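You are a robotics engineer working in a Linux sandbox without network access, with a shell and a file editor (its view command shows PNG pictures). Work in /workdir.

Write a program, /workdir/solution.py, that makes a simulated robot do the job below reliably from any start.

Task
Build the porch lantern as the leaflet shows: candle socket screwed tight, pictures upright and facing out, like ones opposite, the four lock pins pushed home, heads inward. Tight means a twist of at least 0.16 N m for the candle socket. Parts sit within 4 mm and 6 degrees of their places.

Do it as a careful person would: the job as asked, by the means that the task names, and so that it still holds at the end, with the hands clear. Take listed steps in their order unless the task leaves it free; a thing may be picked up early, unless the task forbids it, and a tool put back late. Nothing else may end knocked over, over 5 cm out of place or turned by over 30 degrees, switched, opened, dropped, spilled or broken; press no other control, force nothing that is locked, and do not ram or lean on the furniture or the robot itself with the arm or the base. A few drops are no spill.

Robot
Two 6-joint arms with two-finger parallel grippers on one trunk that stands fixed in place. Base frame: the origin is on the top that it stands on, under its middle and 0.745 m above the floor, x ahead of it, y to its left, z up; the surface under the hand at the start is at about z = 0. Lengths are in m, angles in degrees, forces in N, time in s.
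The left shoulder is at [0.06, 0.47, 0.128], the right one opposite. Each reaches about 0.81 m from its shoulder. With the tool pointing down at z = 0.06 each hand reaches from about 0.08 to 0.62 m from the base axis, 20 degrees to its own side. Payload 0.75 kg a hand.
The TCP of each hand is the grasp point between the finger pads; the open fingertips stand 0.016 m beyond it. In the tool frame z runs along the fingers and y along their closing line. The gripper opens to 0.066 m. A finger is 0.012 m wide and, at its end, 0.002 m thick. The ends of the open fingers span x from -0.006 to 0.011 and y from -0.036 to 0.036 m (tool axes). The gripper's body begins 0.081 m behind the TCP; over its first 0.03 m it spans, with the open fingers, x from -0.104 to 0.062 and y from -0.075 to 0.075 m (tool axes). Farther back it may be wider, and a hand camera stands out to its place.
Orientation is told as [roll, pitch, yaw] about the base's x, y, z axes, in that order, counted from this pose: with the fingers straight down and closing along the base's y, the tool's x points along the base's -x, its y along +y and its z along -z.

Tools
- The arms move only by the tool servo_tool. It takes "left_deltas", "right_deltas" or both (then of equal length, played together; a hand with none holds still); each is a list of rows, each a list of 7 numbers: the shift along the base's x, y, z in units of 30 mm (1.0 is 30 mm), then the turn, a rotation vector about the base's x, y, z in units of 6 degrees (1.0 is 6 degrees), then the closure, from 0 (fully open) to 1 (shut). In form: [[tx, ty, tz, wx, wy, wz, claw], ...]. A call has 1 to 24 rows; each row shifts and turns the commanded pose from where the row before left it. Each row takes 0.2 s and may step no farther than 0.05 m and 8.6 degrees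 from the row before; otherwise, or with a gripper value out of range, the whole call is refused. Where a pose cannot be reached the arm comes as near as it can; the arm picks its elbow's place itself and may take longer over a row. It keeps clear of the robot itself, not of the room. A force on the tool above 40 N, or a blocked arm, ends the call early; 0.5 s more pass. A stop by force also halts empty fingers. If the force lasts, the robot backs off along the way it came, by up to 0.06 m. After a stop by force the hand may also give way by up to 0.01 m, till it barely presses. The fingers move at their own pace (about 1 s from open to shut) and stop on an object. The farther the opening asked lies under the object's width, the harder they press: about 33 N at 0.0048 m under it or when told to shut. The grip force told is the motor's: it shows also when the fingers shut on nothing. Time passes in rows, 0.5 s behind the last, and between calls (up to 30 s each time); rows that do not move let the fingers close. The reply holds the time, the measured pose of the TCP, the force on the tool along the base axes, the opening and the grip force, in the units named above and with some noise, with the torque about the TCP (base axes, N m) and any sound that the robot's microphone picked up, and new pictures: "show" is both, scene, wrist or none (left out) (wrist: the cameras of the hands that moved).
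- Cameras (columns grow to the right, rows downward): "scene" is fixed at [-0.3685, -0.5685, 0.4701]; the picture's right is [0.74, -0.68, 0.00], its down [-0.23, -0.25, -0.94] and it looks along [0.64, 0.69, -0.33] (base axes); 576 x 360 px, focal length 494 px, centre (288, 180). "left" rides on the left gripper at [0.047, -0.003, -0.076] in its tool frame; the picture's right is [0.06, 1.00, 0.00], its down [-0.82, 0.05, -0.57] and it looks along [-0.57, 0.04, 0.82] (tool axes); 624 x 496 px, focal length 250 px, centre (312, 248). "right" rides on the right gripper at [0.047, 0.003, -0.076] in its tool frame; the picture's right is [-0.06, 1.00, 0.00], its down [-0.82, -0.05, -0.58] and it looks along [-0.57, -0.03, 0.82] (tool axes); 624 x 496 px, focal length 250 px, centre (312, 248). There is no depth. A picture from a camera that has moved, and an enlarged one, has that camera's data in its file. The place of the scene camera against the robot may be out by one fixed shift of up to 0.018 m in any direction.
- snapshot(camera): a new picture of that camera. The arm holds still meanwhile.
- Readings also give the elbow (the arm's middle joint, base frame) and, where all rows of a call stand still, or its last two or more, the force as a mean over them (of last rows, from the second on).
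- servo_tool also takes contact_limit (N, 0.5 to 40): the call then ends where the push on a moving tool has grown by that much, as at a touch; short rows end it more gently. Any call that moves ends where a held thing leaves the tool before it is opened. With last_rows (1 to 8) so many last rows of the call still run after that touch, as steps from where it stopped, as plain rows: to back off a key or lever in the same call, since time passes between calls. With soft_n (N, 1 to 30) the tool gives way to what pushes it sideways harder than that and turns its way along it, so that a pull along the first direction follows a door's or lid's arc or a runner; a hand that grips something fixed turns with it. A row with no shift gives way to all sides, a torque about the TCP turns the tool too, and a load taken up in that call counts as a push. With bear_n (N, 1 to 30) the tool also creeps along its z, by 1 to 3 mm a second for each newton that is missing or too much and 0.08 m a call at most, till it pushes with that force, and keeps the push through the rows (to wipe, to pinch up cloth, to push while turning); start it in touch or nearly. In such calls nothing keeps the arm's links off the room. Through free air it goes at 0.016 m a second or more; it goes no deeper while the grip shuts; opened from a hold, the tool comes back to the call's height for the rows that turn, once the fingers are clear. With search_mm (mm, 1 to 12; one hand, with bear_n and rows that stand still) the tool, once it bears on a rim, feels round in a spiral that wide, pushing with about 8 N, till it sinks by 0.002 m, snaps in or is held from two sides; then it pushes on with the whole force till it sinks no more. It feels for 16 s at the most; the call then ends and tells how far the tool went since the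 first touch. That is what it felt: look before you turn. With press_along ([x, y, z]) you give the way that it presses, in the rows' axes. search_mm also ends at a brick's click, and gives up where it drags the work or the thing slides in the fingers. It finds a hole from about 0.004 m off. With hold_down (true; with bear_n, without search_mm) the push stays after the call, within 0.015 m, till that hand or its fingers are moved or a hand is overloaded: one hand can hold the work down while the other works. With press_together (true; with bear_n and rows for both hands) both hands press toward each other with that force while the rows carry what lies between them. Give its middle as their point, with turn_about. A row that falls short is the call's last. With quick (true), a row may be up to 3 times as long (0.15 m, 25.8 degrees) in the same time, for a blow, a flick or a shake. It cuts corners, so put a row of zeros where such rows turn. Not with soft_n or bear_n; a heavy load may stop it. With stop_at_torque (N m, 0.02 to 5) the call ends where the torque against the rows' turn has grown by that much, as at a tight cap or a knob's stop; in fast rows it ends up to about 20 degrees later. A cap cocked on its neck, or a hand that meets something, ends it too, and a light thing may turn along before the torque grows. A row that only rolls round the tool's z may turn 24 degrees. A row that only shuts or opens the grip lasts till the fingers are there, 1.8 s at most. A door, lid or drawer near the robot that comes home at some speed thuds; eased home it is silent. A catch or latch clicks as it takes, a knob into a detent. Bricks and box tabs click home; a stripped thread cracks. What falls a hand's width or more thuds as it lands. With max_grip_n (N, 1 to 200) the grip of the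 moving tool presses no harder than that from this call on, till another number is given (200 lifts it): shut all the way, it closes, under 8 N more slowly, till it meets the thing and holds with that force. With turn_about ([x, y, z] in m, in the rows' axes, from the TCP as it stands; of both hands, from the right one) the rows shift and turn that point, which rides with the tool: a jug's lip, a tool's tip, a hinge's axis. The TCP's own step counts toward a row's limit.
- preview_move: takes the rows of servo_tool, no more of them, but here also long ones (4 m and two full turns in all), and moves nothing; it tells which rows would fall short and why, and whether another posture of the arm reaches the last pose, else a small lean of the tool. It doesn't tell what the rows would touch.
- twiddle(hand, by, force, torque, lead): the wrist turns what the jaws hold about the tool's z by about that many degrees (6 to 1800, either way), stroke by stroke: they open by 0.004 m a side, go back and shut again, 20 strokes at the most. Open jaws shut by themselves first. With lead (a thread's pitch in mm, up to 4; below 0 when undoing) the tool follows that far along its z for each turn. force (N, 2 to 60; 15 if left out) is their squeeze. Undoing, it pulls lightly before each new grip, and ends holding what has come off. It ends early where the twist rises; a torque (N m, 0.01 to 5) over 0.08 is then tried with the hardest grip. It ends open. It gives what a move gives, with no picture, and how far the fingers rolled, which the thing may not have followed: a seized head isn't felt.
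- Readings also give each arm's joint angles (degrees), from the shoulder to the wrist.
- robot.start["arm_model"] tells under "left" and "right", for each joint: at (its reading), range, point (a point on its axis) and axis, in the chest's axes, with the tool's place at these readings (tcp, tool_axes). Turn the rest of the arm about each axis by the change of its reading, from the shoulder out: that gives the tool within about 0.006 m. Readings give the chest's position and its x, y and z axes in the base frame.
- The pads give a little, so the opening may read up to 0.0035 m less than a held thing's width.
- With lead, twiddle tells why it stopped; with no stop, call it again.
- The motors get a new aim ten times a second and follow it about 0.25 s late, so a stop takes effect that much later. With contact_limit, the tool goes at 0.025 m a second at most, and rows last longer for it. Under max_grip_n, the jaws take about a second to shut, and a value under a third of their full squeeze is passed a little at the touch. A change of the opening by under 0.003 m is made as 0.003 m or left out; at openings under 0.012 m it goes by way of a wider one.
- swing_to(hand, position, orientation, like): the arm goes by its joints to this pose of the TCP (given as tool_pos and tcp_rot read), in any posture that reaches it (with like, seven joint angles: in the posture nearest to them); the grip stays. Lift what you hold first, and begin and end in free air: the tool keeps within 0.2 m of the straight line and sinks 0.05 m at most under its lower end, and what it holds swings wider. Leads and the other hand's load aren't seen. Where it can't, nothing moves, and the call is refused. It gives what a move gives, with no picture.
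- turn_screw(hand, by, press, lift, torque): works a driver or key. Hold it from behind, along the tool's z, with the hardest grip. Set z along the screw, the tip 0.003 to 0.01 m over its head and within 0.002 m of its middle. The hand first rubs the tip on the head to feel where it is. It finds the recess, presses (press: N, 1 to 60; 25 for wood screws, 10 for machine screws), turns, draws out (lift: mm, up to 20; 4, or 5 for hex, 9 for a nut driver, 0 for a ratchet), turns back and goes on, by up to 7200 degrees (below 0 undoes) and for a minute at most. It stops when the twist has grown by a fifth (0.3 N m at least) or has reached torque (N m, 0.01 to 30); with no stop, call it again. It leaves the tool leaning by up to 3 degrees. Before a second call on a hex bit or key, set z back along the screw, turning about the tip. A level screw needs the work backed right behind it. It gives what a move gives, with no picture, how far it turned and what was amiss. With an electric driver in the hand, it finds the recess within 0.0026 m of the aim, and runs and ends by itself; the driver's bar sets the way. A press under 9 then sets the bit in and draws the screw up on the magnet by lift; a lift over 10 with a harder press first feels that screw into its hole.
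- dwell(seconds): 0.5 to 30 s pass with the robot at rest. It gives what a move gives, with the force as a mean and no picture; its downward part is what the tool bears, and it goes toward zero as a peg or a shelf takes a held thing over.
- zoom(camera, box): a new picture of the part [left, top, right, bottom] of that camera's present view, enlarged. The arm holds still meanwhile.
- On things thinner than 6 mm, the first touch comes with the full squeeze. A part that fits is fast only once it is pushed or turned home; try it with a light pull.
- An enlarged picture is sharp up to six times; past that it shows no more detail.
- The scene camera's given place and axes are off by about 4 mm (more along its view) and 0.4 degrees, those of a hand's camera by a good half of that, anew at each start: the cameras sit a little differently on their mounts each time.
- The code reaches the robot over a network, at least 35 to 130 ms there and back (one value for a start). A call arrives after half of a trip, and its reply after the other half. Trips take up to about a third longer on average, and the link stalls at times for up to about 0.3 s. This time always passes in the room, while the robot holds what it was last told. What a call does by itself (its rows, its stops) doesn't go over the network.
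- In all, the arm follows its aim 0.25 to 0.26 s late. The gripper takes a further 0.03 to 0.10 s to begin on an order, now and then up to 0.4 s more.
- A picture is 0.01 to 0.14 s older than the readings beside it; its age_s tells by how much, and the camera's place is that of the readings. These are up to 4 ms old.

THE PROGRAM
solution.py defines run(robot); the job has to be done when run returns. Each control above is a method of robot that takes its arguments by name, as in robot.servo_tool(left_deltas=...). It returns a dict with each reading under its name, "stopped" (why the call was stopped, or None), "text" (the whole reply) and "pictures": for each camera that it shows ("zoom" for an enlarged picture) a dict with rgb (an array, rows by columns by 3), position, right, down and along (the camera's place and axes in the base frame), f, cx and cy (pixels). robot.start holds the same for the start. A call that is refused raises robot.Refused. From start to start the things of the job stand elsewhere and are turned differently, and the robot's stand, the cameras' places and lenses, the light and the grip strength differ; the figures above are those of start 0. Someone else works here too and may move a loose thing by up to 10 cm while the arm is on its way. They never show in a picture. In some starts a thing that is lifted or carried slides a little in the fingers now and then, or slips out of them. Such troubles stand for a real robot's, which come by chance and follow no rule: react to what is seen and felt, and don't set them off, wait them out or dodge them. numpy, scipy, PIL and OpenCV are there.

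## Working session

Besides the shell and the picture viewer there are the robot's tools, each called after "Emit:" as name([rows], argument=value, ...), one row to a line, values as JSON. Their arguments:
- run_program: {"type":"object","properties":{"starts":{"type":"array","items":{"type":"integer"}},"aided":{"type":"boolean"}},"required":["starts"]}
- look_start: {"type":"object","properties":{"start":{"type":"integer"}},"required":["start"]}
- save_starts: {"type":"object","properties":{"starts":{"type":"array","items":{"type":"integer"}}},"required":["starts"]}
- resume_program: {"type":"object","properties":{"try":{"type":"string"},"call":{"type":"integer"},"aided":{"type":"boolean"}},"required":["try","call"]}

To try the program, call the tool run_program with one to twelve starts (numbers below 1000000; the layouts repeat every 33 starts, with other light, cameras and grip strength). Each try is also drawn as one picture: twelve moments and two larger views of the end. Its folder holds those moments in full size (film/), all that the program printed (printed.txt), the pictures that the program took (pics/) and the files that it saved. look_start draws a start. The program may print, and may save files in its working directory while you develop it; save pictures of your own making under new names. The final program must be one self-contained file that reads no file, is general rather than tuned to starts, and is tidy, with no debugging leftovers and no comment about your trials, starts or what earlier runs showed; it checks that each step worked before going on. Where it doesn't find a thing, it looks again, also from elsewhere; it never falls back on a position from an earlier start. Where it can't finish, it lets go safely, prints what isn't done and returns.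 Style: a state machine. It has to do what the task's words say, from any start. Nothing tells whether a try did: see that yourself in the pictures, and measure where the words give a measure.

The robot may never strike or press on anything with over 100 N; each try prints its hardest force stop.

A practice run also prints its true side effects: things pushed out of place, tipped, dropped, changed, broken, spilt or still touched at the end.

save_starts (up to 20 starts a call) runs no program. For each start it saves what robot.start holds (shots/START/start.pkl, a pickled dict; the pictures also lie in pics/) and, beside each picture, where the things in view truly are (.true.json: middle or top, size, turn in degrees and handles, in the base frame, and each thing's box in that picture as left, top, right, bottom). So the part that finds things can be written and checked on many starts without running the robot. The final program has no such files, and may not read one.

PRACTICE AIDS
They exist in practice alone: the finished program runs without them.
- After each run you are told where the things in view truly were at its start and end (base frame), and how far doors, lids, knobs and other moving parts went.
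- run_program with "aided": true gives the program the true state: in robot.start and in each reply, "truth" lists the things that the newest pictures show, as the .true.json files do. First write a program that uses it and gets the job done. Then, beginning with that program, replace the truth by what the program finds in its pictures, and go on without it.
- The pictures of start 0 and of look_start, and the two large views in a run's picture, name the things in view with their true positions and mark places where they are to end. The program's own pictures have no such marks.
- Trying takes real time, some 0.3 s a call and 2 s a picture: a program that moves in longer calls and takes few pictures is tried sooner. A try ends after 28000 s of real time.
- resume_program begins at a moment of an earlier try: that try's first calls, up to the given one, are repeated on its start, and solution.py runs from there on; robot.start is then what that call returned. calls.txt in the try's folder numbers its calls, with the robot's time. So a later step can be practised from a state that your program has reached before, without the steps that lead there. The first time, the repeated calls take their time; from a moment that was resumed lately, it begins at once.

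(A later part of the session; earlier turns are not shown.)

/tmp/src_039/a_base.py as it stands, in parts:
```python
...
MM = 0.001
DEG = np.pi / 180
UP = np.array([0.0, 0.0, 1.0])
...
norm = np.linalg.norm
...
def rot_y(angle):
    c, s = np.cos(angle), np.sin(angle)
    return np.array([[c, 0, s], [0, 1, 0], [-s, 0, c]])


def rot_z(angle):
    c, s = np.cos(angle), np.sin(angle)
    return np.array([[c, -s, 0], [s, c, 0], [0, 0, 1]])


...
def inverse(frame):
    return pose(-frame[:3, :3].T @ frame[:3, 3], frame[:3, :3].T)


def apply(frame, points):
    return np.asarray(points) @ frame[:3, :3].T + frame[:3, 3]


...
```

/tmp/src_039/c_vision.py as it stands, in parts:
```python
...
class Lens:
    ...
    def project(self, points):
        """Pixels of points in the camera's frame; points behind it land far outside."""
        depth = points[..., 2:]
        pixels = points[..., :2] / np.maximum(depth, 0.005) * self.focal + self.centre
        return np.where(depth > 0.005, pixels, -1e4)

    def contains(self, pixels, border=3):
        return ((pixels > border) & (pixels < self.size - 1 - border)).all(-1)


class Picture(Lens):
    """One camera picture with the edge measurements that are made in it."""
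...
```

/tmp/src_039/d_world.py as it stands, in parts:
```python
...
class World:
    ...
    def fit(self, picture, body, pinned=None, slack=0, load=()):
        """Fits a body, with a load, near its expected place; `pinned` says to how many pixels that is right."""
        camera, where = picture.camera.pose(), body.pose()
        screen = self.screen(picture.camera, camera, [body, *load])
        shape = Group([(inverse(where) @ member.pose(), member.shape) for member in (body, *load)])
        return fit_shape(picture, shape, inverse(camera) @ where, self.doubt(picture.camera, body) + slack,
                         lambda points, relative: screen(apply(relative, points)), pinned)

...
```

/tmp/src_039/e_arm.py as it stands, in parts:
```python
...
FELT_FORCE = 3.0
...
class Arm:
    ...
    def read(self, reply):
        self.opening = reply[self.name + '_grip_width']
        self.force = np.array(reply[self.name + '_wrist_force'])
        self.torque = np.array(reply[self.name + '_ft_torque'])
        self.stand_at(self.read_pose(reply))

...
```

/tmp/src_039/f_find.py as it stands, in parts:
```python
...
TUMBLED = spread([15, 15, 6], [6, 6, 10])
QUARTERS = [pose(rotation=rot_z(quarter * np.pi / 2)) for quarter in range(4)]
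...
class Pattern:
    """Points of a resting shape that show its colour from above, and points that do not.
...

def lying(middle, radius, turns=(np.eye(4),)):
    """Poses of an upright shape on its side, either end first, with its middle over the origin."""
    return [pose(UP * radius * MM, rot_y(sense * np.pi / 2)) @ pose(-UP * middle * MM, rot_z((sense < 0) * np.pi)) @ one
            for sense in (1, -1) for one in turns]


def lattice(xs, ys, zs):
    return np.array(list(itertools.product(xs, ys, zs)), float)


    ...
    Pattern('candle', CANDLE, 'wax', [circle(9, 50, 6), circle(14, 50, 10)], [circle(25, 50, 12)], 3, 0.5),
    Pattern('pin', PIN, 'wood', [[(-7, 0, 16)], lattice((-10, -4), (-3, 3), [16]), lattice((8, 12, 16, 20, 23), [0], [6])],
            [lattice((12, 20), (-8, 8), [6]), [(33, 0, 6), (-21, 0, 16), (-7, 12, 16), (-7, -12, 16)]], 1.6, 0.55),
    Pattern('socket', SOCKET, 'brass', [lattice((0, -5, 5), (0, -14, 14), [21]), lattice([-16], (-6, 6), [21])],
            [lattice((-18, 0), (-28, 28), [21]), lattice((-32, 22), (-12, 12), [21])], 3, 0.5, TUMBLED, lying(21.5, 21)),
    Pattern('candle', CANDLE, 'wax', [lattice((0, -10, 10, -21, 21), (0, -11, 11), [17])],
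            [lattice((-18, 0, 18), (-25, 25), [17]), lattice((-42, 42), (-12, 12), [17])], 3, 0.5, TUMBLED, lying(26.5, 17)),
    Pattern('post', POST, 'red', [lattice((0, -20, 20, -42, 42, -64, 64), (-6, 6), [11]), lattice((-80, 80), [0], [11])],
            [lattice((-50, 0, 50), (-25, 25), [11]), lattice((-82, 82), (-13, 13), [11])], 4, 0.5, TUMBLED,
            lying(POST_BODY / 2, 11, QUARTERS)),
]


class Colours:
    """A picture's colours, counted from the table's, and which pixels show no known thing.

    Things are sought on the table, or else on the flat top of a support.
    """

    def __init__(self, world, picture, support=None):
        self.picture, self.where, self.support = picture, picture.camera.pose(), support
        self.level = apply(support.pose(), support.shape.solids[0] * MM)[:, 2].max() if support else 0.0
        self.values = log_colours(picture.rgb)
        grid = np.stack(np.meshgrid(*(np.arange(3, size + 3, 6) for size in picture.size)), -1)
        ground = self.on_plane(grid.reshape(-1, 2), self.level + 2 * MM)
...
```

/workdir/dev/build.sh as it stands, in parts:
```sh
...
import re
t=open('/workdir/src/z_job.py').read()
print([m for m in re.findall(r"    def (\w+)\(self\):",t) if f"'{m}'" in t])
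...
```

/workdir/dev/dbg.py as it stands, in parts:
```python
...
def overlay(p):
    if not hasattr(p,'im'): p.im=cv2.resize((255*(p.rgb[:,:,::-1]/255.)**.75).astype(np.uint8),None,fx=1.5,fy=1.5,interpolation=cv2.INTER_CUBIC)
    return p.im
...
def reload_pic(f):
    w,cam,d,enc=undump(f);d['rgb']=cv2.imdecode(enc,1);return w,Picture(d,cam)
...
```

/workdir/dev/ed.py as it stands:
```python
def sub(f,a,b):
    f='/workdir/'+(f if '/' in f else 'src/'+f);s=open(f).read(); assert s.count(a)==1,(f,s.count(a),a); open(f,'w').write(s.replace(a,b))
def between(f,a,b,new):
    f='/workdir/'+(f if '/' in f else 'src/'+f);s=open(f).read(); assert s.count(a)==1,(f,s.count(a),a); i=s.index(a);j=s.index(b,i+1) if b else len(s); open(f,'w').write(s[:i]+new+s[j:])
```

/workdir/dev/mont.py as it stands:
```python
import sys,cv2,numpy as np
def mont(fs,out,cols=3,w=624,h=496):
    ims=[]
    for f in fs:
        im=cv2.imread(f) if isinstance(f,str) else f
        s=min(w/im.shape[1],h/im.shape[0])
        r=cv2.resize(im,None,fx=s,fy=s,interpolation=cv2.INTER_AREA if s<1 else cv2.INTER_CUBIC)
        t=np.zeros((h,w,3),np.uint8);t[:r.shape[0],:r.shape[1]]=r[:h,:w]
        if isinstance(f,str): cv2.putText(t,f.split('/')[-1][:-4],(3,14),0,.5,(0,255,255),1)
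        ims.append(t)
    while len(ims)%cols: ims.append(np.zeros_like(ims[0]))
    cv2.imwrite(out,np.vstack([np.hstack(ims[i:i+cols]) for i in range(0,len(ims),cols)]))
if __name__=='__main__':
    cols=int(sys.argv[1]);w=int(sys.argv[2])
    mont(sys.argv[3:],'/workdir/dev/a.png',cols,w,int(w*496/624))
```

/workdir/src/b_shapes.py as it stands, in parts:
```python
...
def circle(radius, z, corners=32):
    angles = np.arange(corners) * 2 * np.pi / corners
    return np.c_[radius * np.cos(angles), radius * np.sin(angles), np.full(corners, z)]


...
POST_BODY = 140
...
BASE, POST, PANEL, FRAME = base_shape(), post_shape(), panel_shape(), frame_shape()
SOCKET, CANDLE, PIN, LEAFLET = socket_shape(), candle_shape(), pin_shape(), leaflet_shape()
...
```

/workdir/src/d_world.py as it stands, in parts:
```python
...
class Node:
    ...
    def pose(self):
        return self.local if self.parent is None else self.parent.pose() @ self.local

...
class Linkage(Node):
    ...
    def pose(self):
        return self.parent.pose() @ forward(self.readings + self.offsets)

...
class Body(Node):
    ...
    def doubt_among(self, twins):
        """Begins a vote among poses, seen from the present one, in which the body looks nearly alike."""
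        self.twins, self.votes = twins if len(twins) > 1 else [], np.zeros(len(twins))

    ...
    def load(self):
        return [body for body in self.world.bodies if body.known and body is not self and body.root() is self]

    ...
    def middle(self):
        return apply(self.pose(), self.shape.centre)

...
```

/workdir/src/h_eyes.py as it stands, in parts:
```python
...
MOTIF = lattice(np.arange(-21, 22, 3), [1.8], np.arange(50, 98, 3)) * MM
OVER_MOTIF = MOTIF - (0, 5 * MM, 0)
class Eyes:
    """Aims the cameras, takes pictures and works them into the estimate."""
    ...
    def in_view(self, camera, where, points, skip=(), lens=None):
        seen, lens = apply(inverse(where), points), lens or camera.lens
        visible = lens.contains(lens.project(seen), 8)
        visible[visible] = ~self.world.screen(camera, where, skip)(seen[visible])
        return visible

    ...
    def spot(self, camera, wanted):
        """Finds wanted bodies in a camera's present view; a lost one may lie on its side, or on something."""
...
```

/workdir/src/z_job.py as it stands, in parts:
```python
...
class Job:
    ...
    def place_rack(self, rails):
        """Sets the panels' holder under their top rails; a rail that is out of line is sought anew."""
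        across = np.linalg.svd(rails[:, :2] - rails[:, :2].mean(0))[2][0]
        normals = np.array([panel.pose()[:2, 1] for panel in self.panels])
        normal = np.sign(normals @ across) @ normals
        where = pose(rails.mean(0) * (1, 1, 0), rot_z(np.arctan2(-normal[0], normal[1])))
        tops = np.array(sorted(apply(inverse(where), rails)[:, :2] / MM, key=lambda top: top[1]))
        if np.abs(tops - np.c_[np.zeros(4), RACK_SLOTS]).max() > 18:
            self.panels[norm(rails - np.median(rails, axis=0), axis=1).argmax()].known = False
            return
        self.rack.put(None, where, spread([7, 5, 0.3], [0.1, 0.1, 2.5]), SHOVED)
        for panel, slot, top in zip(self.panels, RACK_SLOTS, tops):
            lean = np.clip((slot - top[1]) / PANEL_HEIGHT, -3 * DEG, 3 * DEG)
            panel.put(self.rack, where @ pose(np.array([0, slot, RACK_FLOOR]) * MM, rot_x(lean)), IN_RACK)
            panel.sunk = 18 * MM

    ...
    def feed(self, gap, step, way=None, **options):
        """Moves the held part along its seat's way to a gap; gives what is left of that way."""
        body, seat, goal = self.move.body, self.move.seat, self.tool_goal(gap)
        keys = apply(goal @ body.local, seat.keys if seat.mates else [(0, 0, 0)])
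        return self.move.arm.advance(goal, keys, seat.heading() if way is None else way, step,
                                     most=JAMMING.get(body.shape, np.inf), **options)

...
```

View /workdir/dev/a.png

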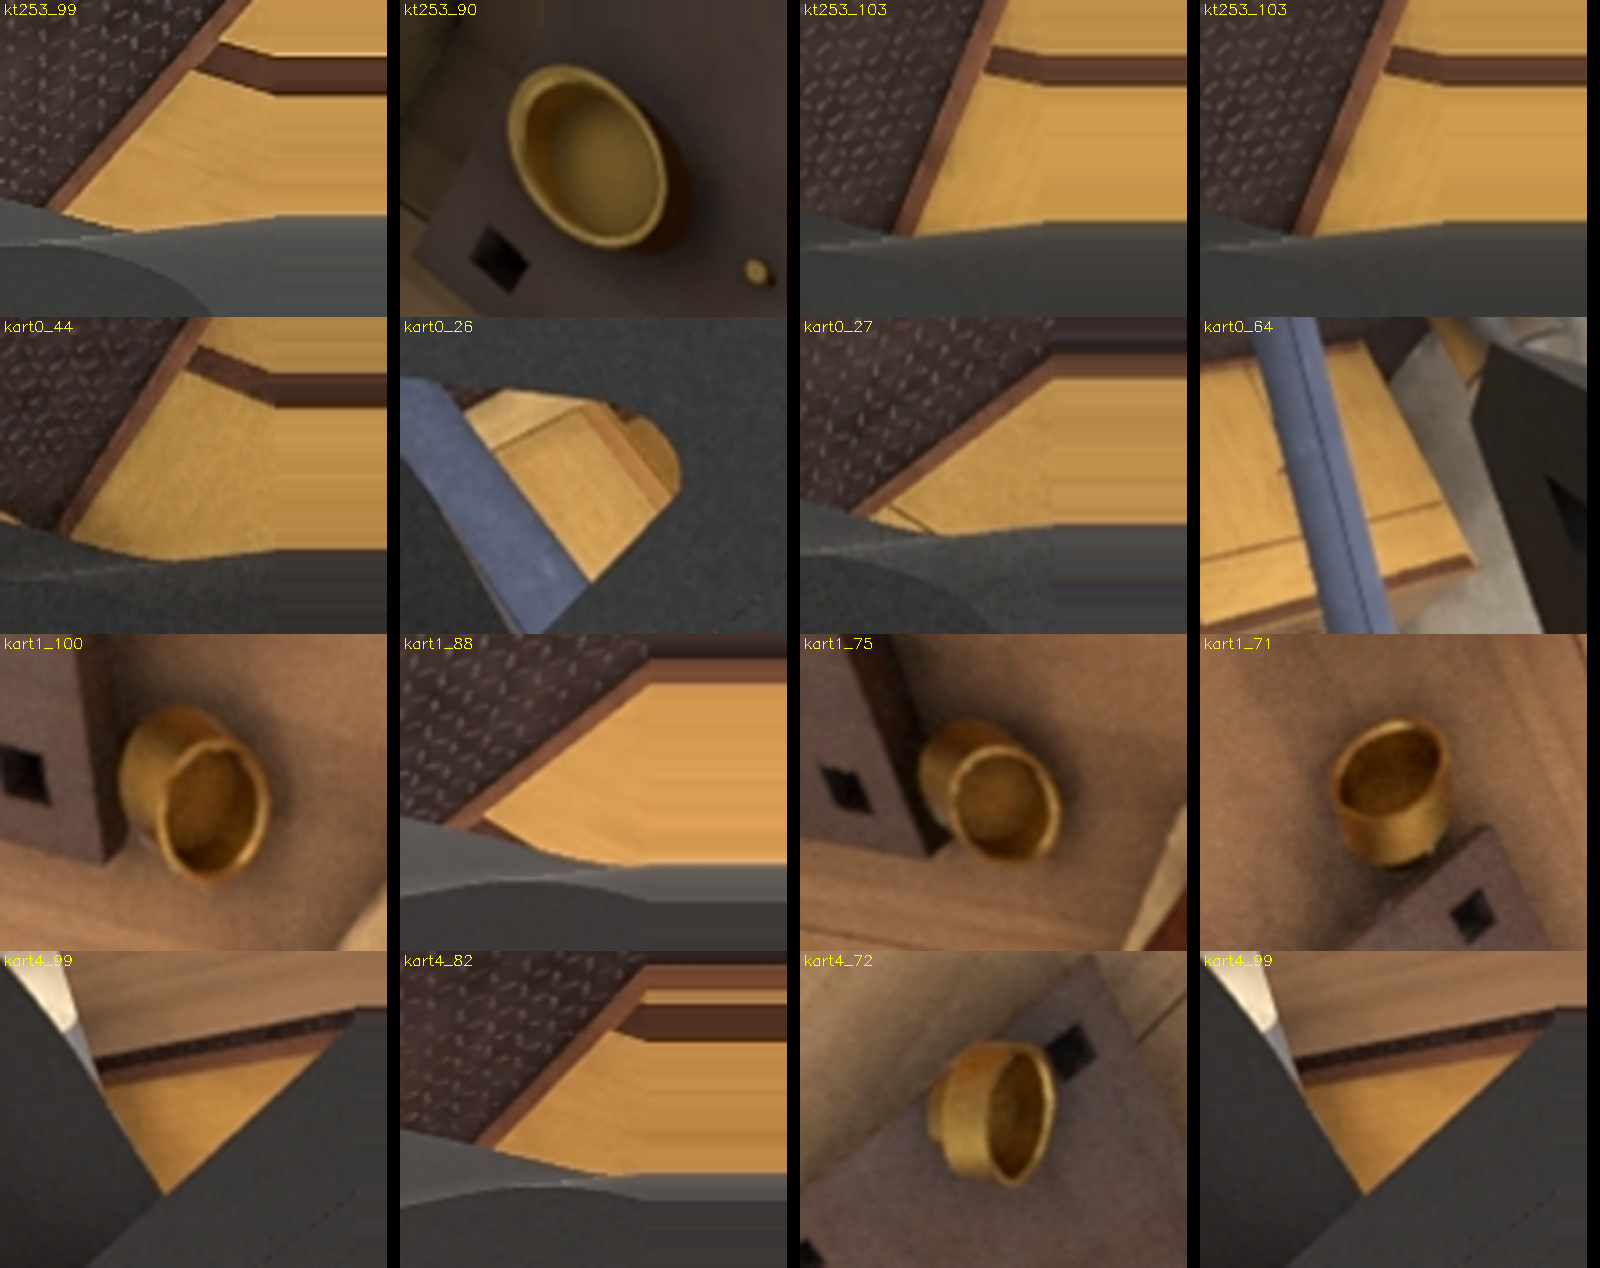

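```bash
cd /workdir; cat > /tmp/e2.py <<'EOF'
exec(open('dev/ed.py').read())
between('f_find.py','def lying(','def lattice(','''def lying(middle, height, tilts=(90,), headings=(0, 180), turns=(np.eye(4),)):
    """Poses of an upright shape that has fallen over, with its middle at a height over the origin."""
    return [pose(UP * height * MM, rot_z(heading * DEG) @ rot_y(tilt * DEG)) @ pose(-UP * middle * MM) @ one
            for tilt in tilts for heading in headings for one in turns]


''')
between('f_find.py',"    Pattern('pin', PIN","]\n\n\nclass Colours",'''    Pattern('pin', PIN, 'wood',
            [[(-7, 0, 16)], lattice((-10, -4), (-3, 3), [16]), lattice((8, 12, 16, 20, 23), [0], [6])],
            [lattice((12, 20), (-8, 8), [6]), [(33, 0, 6), (-21, 0, 16), (-7, 12, 16), (-7, -12, 16)]], 1.6, 0.55),
    Pattern('socket', SOCKET, 'brass', [[(0, 0, 21)], circle(14, 21, 10)], [circle(30, 21, 12)], 3, 0.5, TUMBLED,
            lying(21.5, 21.5, (56, 90), range(0, 360, 30))),
    Pattern('candle', CANDLE, 'wax', [lattice((0, -10, 10, -21, 21), (0, -11, 11), [17])],
            [lattice((-18, 0, 18), (-25, 25), [17]), lattice((-42, 42), (-12, 12), [17])], 3, 0.5, TUMBLED,
            lying(26.5, 17)),
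    Pattern('post', POST, 'red',
            [lattice((0, -20, 20, -42, 42, -64, 64), (-6, 6), [11]), lattice((-80, 80), [0], [11])],
            [lattice((-50, 0, 50), (-25, 25), [11]), lattice((-82, 82), (-13, 13), [11])], 4, 0.5, TUMBLED,
            lying(POST_BODY / 2, 11, turns=QUARTERS)),
''')
sub('z_job.py','''            self.panels[norm(rails - np.median(rails, axis=0), axis=1).argmax()].known = False
''','''            self.panels[norm(rails - np.median(rails, axis=0), axis=1).argmax()].known = False
            min(self.panels, key=lambda panel: panel.agreement).known = False
''')
sub('z_job.py','''a rail that is out of line is sought anew.''','''if these are out of line, the odd ones are sought anew.''')
EOF
python /tmp/e2.py; sed -n 50,56p src/f_find.py; cat > /tmp/t5.py <<'EOF'
exec(open('/workdir/dev/load.py').read())
log=lambda *a:None
out=[]
for run,ids in (('038_start1',(71,75,100)),('038_start4',(72,)),('036_start253',(90,))):
  for i in ids:
    w,p=reload_pic(f'runs/{run}/w{i:03d}.pkl')
    for b in w.bodies:
        if not hasattr(b,'twins'): b.doubt_among([])
    e=Eyes.__new__(Eyes);e.world=w;e.measure=lambda *a:None
    last=[]
    def shoot(cam,points=None,margin=0):
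        if points is None: return p
        px=p.project(apply(inverse(cam.pose()),points));c=px.mean(0)
        if not p.contains(c): return None
        z=4;M=np.array([[z,0,311.5-z*c[0]],[0,z,247.5-z*c[1]]])
        cc=M@np.r_[p.centre,1]+.5
        q=Picture(dict(rgb=cv2.warpAffine(np.ascontiguousarray(p.rgb),M,(624,496),flags=cv2.INTER_CUBIC),f=p.focal*z,cx=cc[0],cy=cc[1]),cam);last.append(q);return q
    e.shoot=shoot
    s=[b for b in w.bodies if b.name=='socket'][0];s.known=False
    if getattr(s,'last_place',None) is None: s.last_place=s.middle()
    D['inm']=1;D['fits']=[];t=time.time();e.spot(p.camera,[s])
    print(run,i,s.known,(s.middle()*1e3).round(),s.pose()[:3,2],len(last),sorted(float(x.split()[2]) for x in D['fits'])[::-1][:6],'%.1fs'%(time.time()-t))
    if s.known:
        q=last[-1];del q.im;f=w.fit(q,s);cv2.imwrite(f'/tmp/u{run[-2:]}_{i}.jpg',overlay(q));out.append(f'/tmp/u{run[-2:]}_{i}.jpg')
os.system('python dev/mont.py 3 500 '+' '.join(out))
EOF
OMP_NUM_THREADS=1 python /tmp/t5.py
```

```text
def lying(middle, height, tilts=(90,), headings=(0, 180), turns=(np.eye(4),)):
    """Poses of an upright shape that has fallen over, with its middle at a height over the origin."""
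    return [pose(UP * height * MM, rot_z(heading * DEG) @ rot_y(tilt * DEG)) @ pose(-UP * middle * MM) @ one
            for tilt in tilts for heading in headings for one in turns]


038_start1 71 False [378. 208.  18.] [-0.26 -0.79  0.56] 2 [0.33, 0.32, 0.21, 0.21, 0.18, 0.16] 3.7s
038_start1 75 False [374. 200.  18.] [0.83 0.   0.56] 2 [0.39, 0.39, 0.28, 0.25, 0.21, 0.21] 3.9s
038_start1 100 False [371. 202.  18.] [0.81 0.17 0.56] 2 [0.41, 0.33, 0.22, 0.19, 0.18, 0.18] 4.3s
038_start4 72 False [258.  88.  52.] [ 0.26 -0.79  0.56] 2 [0.46, 0.42, 0.39, 0.24, 0.23, 0.22] 4.1sTraceback (most recent call last):
  File "/tmp/t5.py", line 21, in <module>
    D['inm']=1;D['fits']=[];t=time.time();e.spot(p.camera,[s])
                                          ~~~~~~^^^^^^^^^^^^^^
  File "<string>", line 1633, in spot
  File "<string>", line 1652, in confirm
  File "<string>", line 1647, in lay
  File "<string>", line 707, in put
AttributeError: 'Body' object has no attribute 'failures'
```

```bash
cd /workdir; sed -i "s/z=4;M/z=1.6;M/; s/,('036_start253',(90,)))/)/; s/    if s.known:/    if last:/; s/q=last\[-1\];del q.im;f=w.fit(q,s);cv2.imwrite(f'\/tmp\/u{run\[-2:\]}_{i}.jpg',overlay(q))/q=last[-1];del q.im;f=w.fit(q,s,5);cv2.imwrite(f'\/tmp\/u{run[-2:]}_{i}.jpg',cv2.resize(overlay(q)[272:472,368:568],None,fx=2.5,fy=2.5))/; s/mont.py 3 500/mont.py 4 480/" /tmp/t5.py; OMP_NUM_THREADS=1 python /tmp/t5.py
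```

```text
038_start1 71 False [369. 198.  18.] [0.55 0.62 0.56] 2 [0.55, 0.55, 0.54, 0.32, 0.31, 0.31] 2.8s
038_start1 75 True [375. 194.  19.] [0.18 0.79 0.59] 2 [0.6, 0.59, 0.38, 0.37, 0.36, 0.35] 2.3s
038_start1 100 True [375. 195.  23.] [0.17 0.8  0.58] 2 [0.6, 0.57, 0.34, 0.33, 0.32, 0.32] 2.3s
038_start4 72 True [256.  80.  51.] [0.54 0.57 0.61] 2 [0.61, 0.61, 0.35, 0.35, 0.32, 0.31] 2.4s
```

View /workdir/dev/a.png

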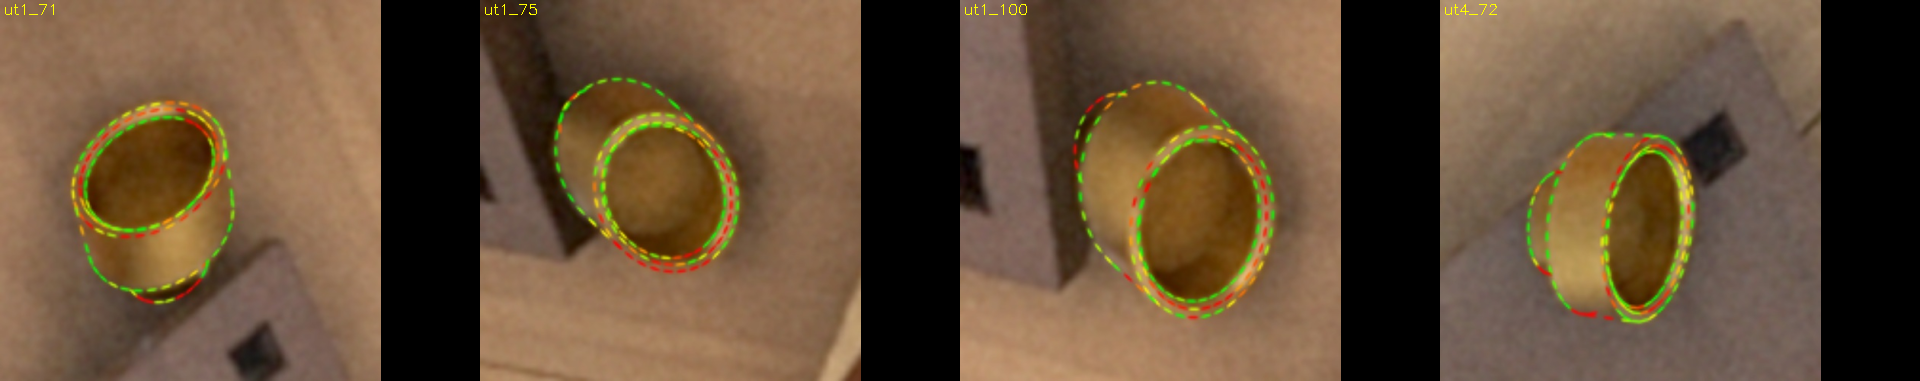

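```bash
cd /workdir; cat >> /tmp/t5.py <<'EOF'
EOF
sed -i "s/^    if last:/    if s.known:\n        w.floor=0;w.area=FREE_AREA.copy();base=[b for b in w.bodies if b.name=='base'][0];m=Planner(w,[s],socket_seats(base)).best();print(m[0],m[1] and dm(m[1]))\n    if last:/" /tmp/t5.py; OMP_NUM_THREADS=1 python /tmp/t5.py; awk 'length>120{print FILENAME": "FNR": "$0}' src/*.py
```

```text
038_start1 71 False [369. 198.  18.] [0.55 0.62 0.56] 2 [0.55, 0.55, 0.54, 0.32, 0.31, 0.31] 2.8s
038_start1 75 True [375. 194.  19.] [0.18 0.79 0.59] 2 [0.6, 0.59, 0.38, 0.37, 0.36, 0.35] 2.2s
inf None
038_start1 100 True [375. 195.  22.] [0.17 0.8  0.58] 2 [0.6, 0.58, 0.39, 0.33, 0.32, 0.32] 2.4s
inf None
038_start4 72 True [256.  80.  50.] [0.55 0.57 0.62] 2 [0.61, 0.61, 0.6, 0.35, 0.34, 0.33] 2.4s
2.1360834859969424 socket left grip3 lean24 [-4.  0. 32.] -> [160. 240.   0.] short0
src/b_shapes.py: 159:     front += [((left, -thick, z), (right, -thick, z)) for z in (rail, 23, 25, 33, 35, 104, 106, 114, 116, height - rail)]
src/e_arm.py: 175:             jammed = len(self.pushes) > 9 and min(self.pushes[-2:]) > max(np.median(self.pushes[3:8]), FELT_FORCE) + most
src/h_eyes.py: 80:             points = apply(where, MOTIF)[self.in_view(camera, camera.pose(), apply(where, OVER_MOTIF), lens=self.picture)]
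src/i_grips.py: 320:             turns = [rot_z(yaw * DEG) @ rot_y(tilt * DEG) for yaw in range(0, 360, 15) for tilt in (0, 25, -25, 50, -50)]
src/z_job.py: 445:         elif seat.lead_in and self.feed(seat.lead_in - 5 * MM, 2.5 * MM) > 2.5 * MM or self.feed(10 * MM, 3 * MM) > 4 * MM:
```

```bash
cd /workdir; cat > /tmp/e3.py <<'EOF'
exec(open('dev/ed.py').read())
sub('b_shapes.py','''    front += [((left, -thick, z), (right, -thick, z)) for z in (rail, 23, 25, 33, 35, 104, 106, 114, 116, height - rail)]
''','''    front += [((left, -thick, z), (right, -thick, z))
              for z in (rail, 23, 25, 33, 35, 104, 106, 114, 116, height - rail)]
''')
sub('e_arm.py','''            jammed = len(self.pushes) > 9 and min(self.pushes[-2:]) > max(np.median(self.pushes[3:8]), FELT_FORCE) + most
''','''            jammed = len(self.pushes) > 9 \\
                and min(self.pushes[-2:]) > max(np.median(self.pushes[3:8]), FELT_FORCE) + most
''')
sub('h_eyes.py','''            points = apply(where, MOTIF)[self.in_view(camera, camera.pose(), apply(where, OVER_MOTIF), lens=self.picture)]
''','''            visible = self.in_view(camera, camera.pose(), apply(where, OVER_MOTIF), lens=self.picture)
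            points = apply(where, MOTIF)[visible]
''')
sub('i_grips.py','''            turns = [rot_z(yaw * DEG) @ rot_y(tilt * DEG) for yaw in range(0, 360, 15) for tilt in (0, 25, -25, 50, -50)]
''','''            turns = [rot_z(yaw * DEG) @ rot_y(tilt * DEG)
                     for yaw in range(0, 360, 15) for tilt in (0, 25, -25, 50, -50)]
''')
sub('z_job.py','''        elif seat.lead_in and self.feed(seat.lead_in - 5 * MM, 2.5 * MM) > 2.5 * MM or self.feed(10 * MM, 3 * MM) > 4 * MM:
''','''        elif seat.lead_in and self.feed(seat.lead_in - 5 * MM, 2.5 * MM) > 2.5 * MM \\
                or self.feed(10 * MM, 3 * MM) > 4 * MM:
''')
EOF
python /tmp/e3.py; python dev/lint.py | tail -3; ls dev/extra.py 2>/dev/null; dev/build.sh; rm -rf /tmp/src_040; cp -r src /tmp/src_040; df -h /workdir | tail -1; du -sh runs; OMP_NUM_THREADS=1 python dev/sim.py "[26]" 2>&1 | tail -1 & OMP_NUM_THREADS=1 python dev/sim.py "[28]" 2>&1 | tail -1; wait; python -c "print([(l,l+33*12) for l in (30,2,16,18,29,0,17,26,28,7,13,20)], sorted({s%33 for s in (338,340,341,347,352,353,354,361,362,356,357,358)}))"
```

```text
unknown attrs {'simplices', 'start', 'Counter', 'Refused', 'equations'}
never read {'__len__'}
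long lines 0 lines 2872
['calibrate', 'survey', 'study_finds', 'seek', 'study_posts', 'study_panels', 'choose', 'approach', 'grasp', 'drag', 'carry', 'align', 'insert', 'press', 'pinch', 'screw', 'regrip', 'release', 'verify', 'inspect', 'recover', 'give_up', 'finish']
/dev/vda        252G   19G   63G  23% /
17G	runs
28 OK ?pin3 socket:r24T socket:l0 candle:l16 post2:l24 post0:l0 post1:l0 post3:l0 panel2:r48s40 panel0:l56s56 panel1:l56s56 panel3:r30> panel3:l56 frame:l0 pin0:l32s17 pin0:l24P pin3:r16s17 pin3:l8P pin1:l-32s12 pin1:l0P pin2:l-24s17 pin2:l0P | 1039 calls 114s 121MB
26 OK socket:r0T socket:l0 candle:l0 post2:l24 post0:l0 post1:l0 post3:l0 panel0:l40s40 panel2:r75> panel2:l24 panel1:l48s40 panel3:r72s56 frame:l0 pin1:l-24s12 pin1:l32P pin0:l16s17 pin0:l8P pin3:l0s12 pin3:l0P pin2:l32s17 pin2:l0P | 1058 calls 126s 121MB
[(30, 426), (2, 398), (16, 412), (18, 414), (29, 425), (0, 396), (17, 413), (26, 422), (28, 424), (7, 403), (13, 409), (20, 416)] [8, 10, 11, 17, 22, 23, 24, 26, 27, 28, 31, 32]
```

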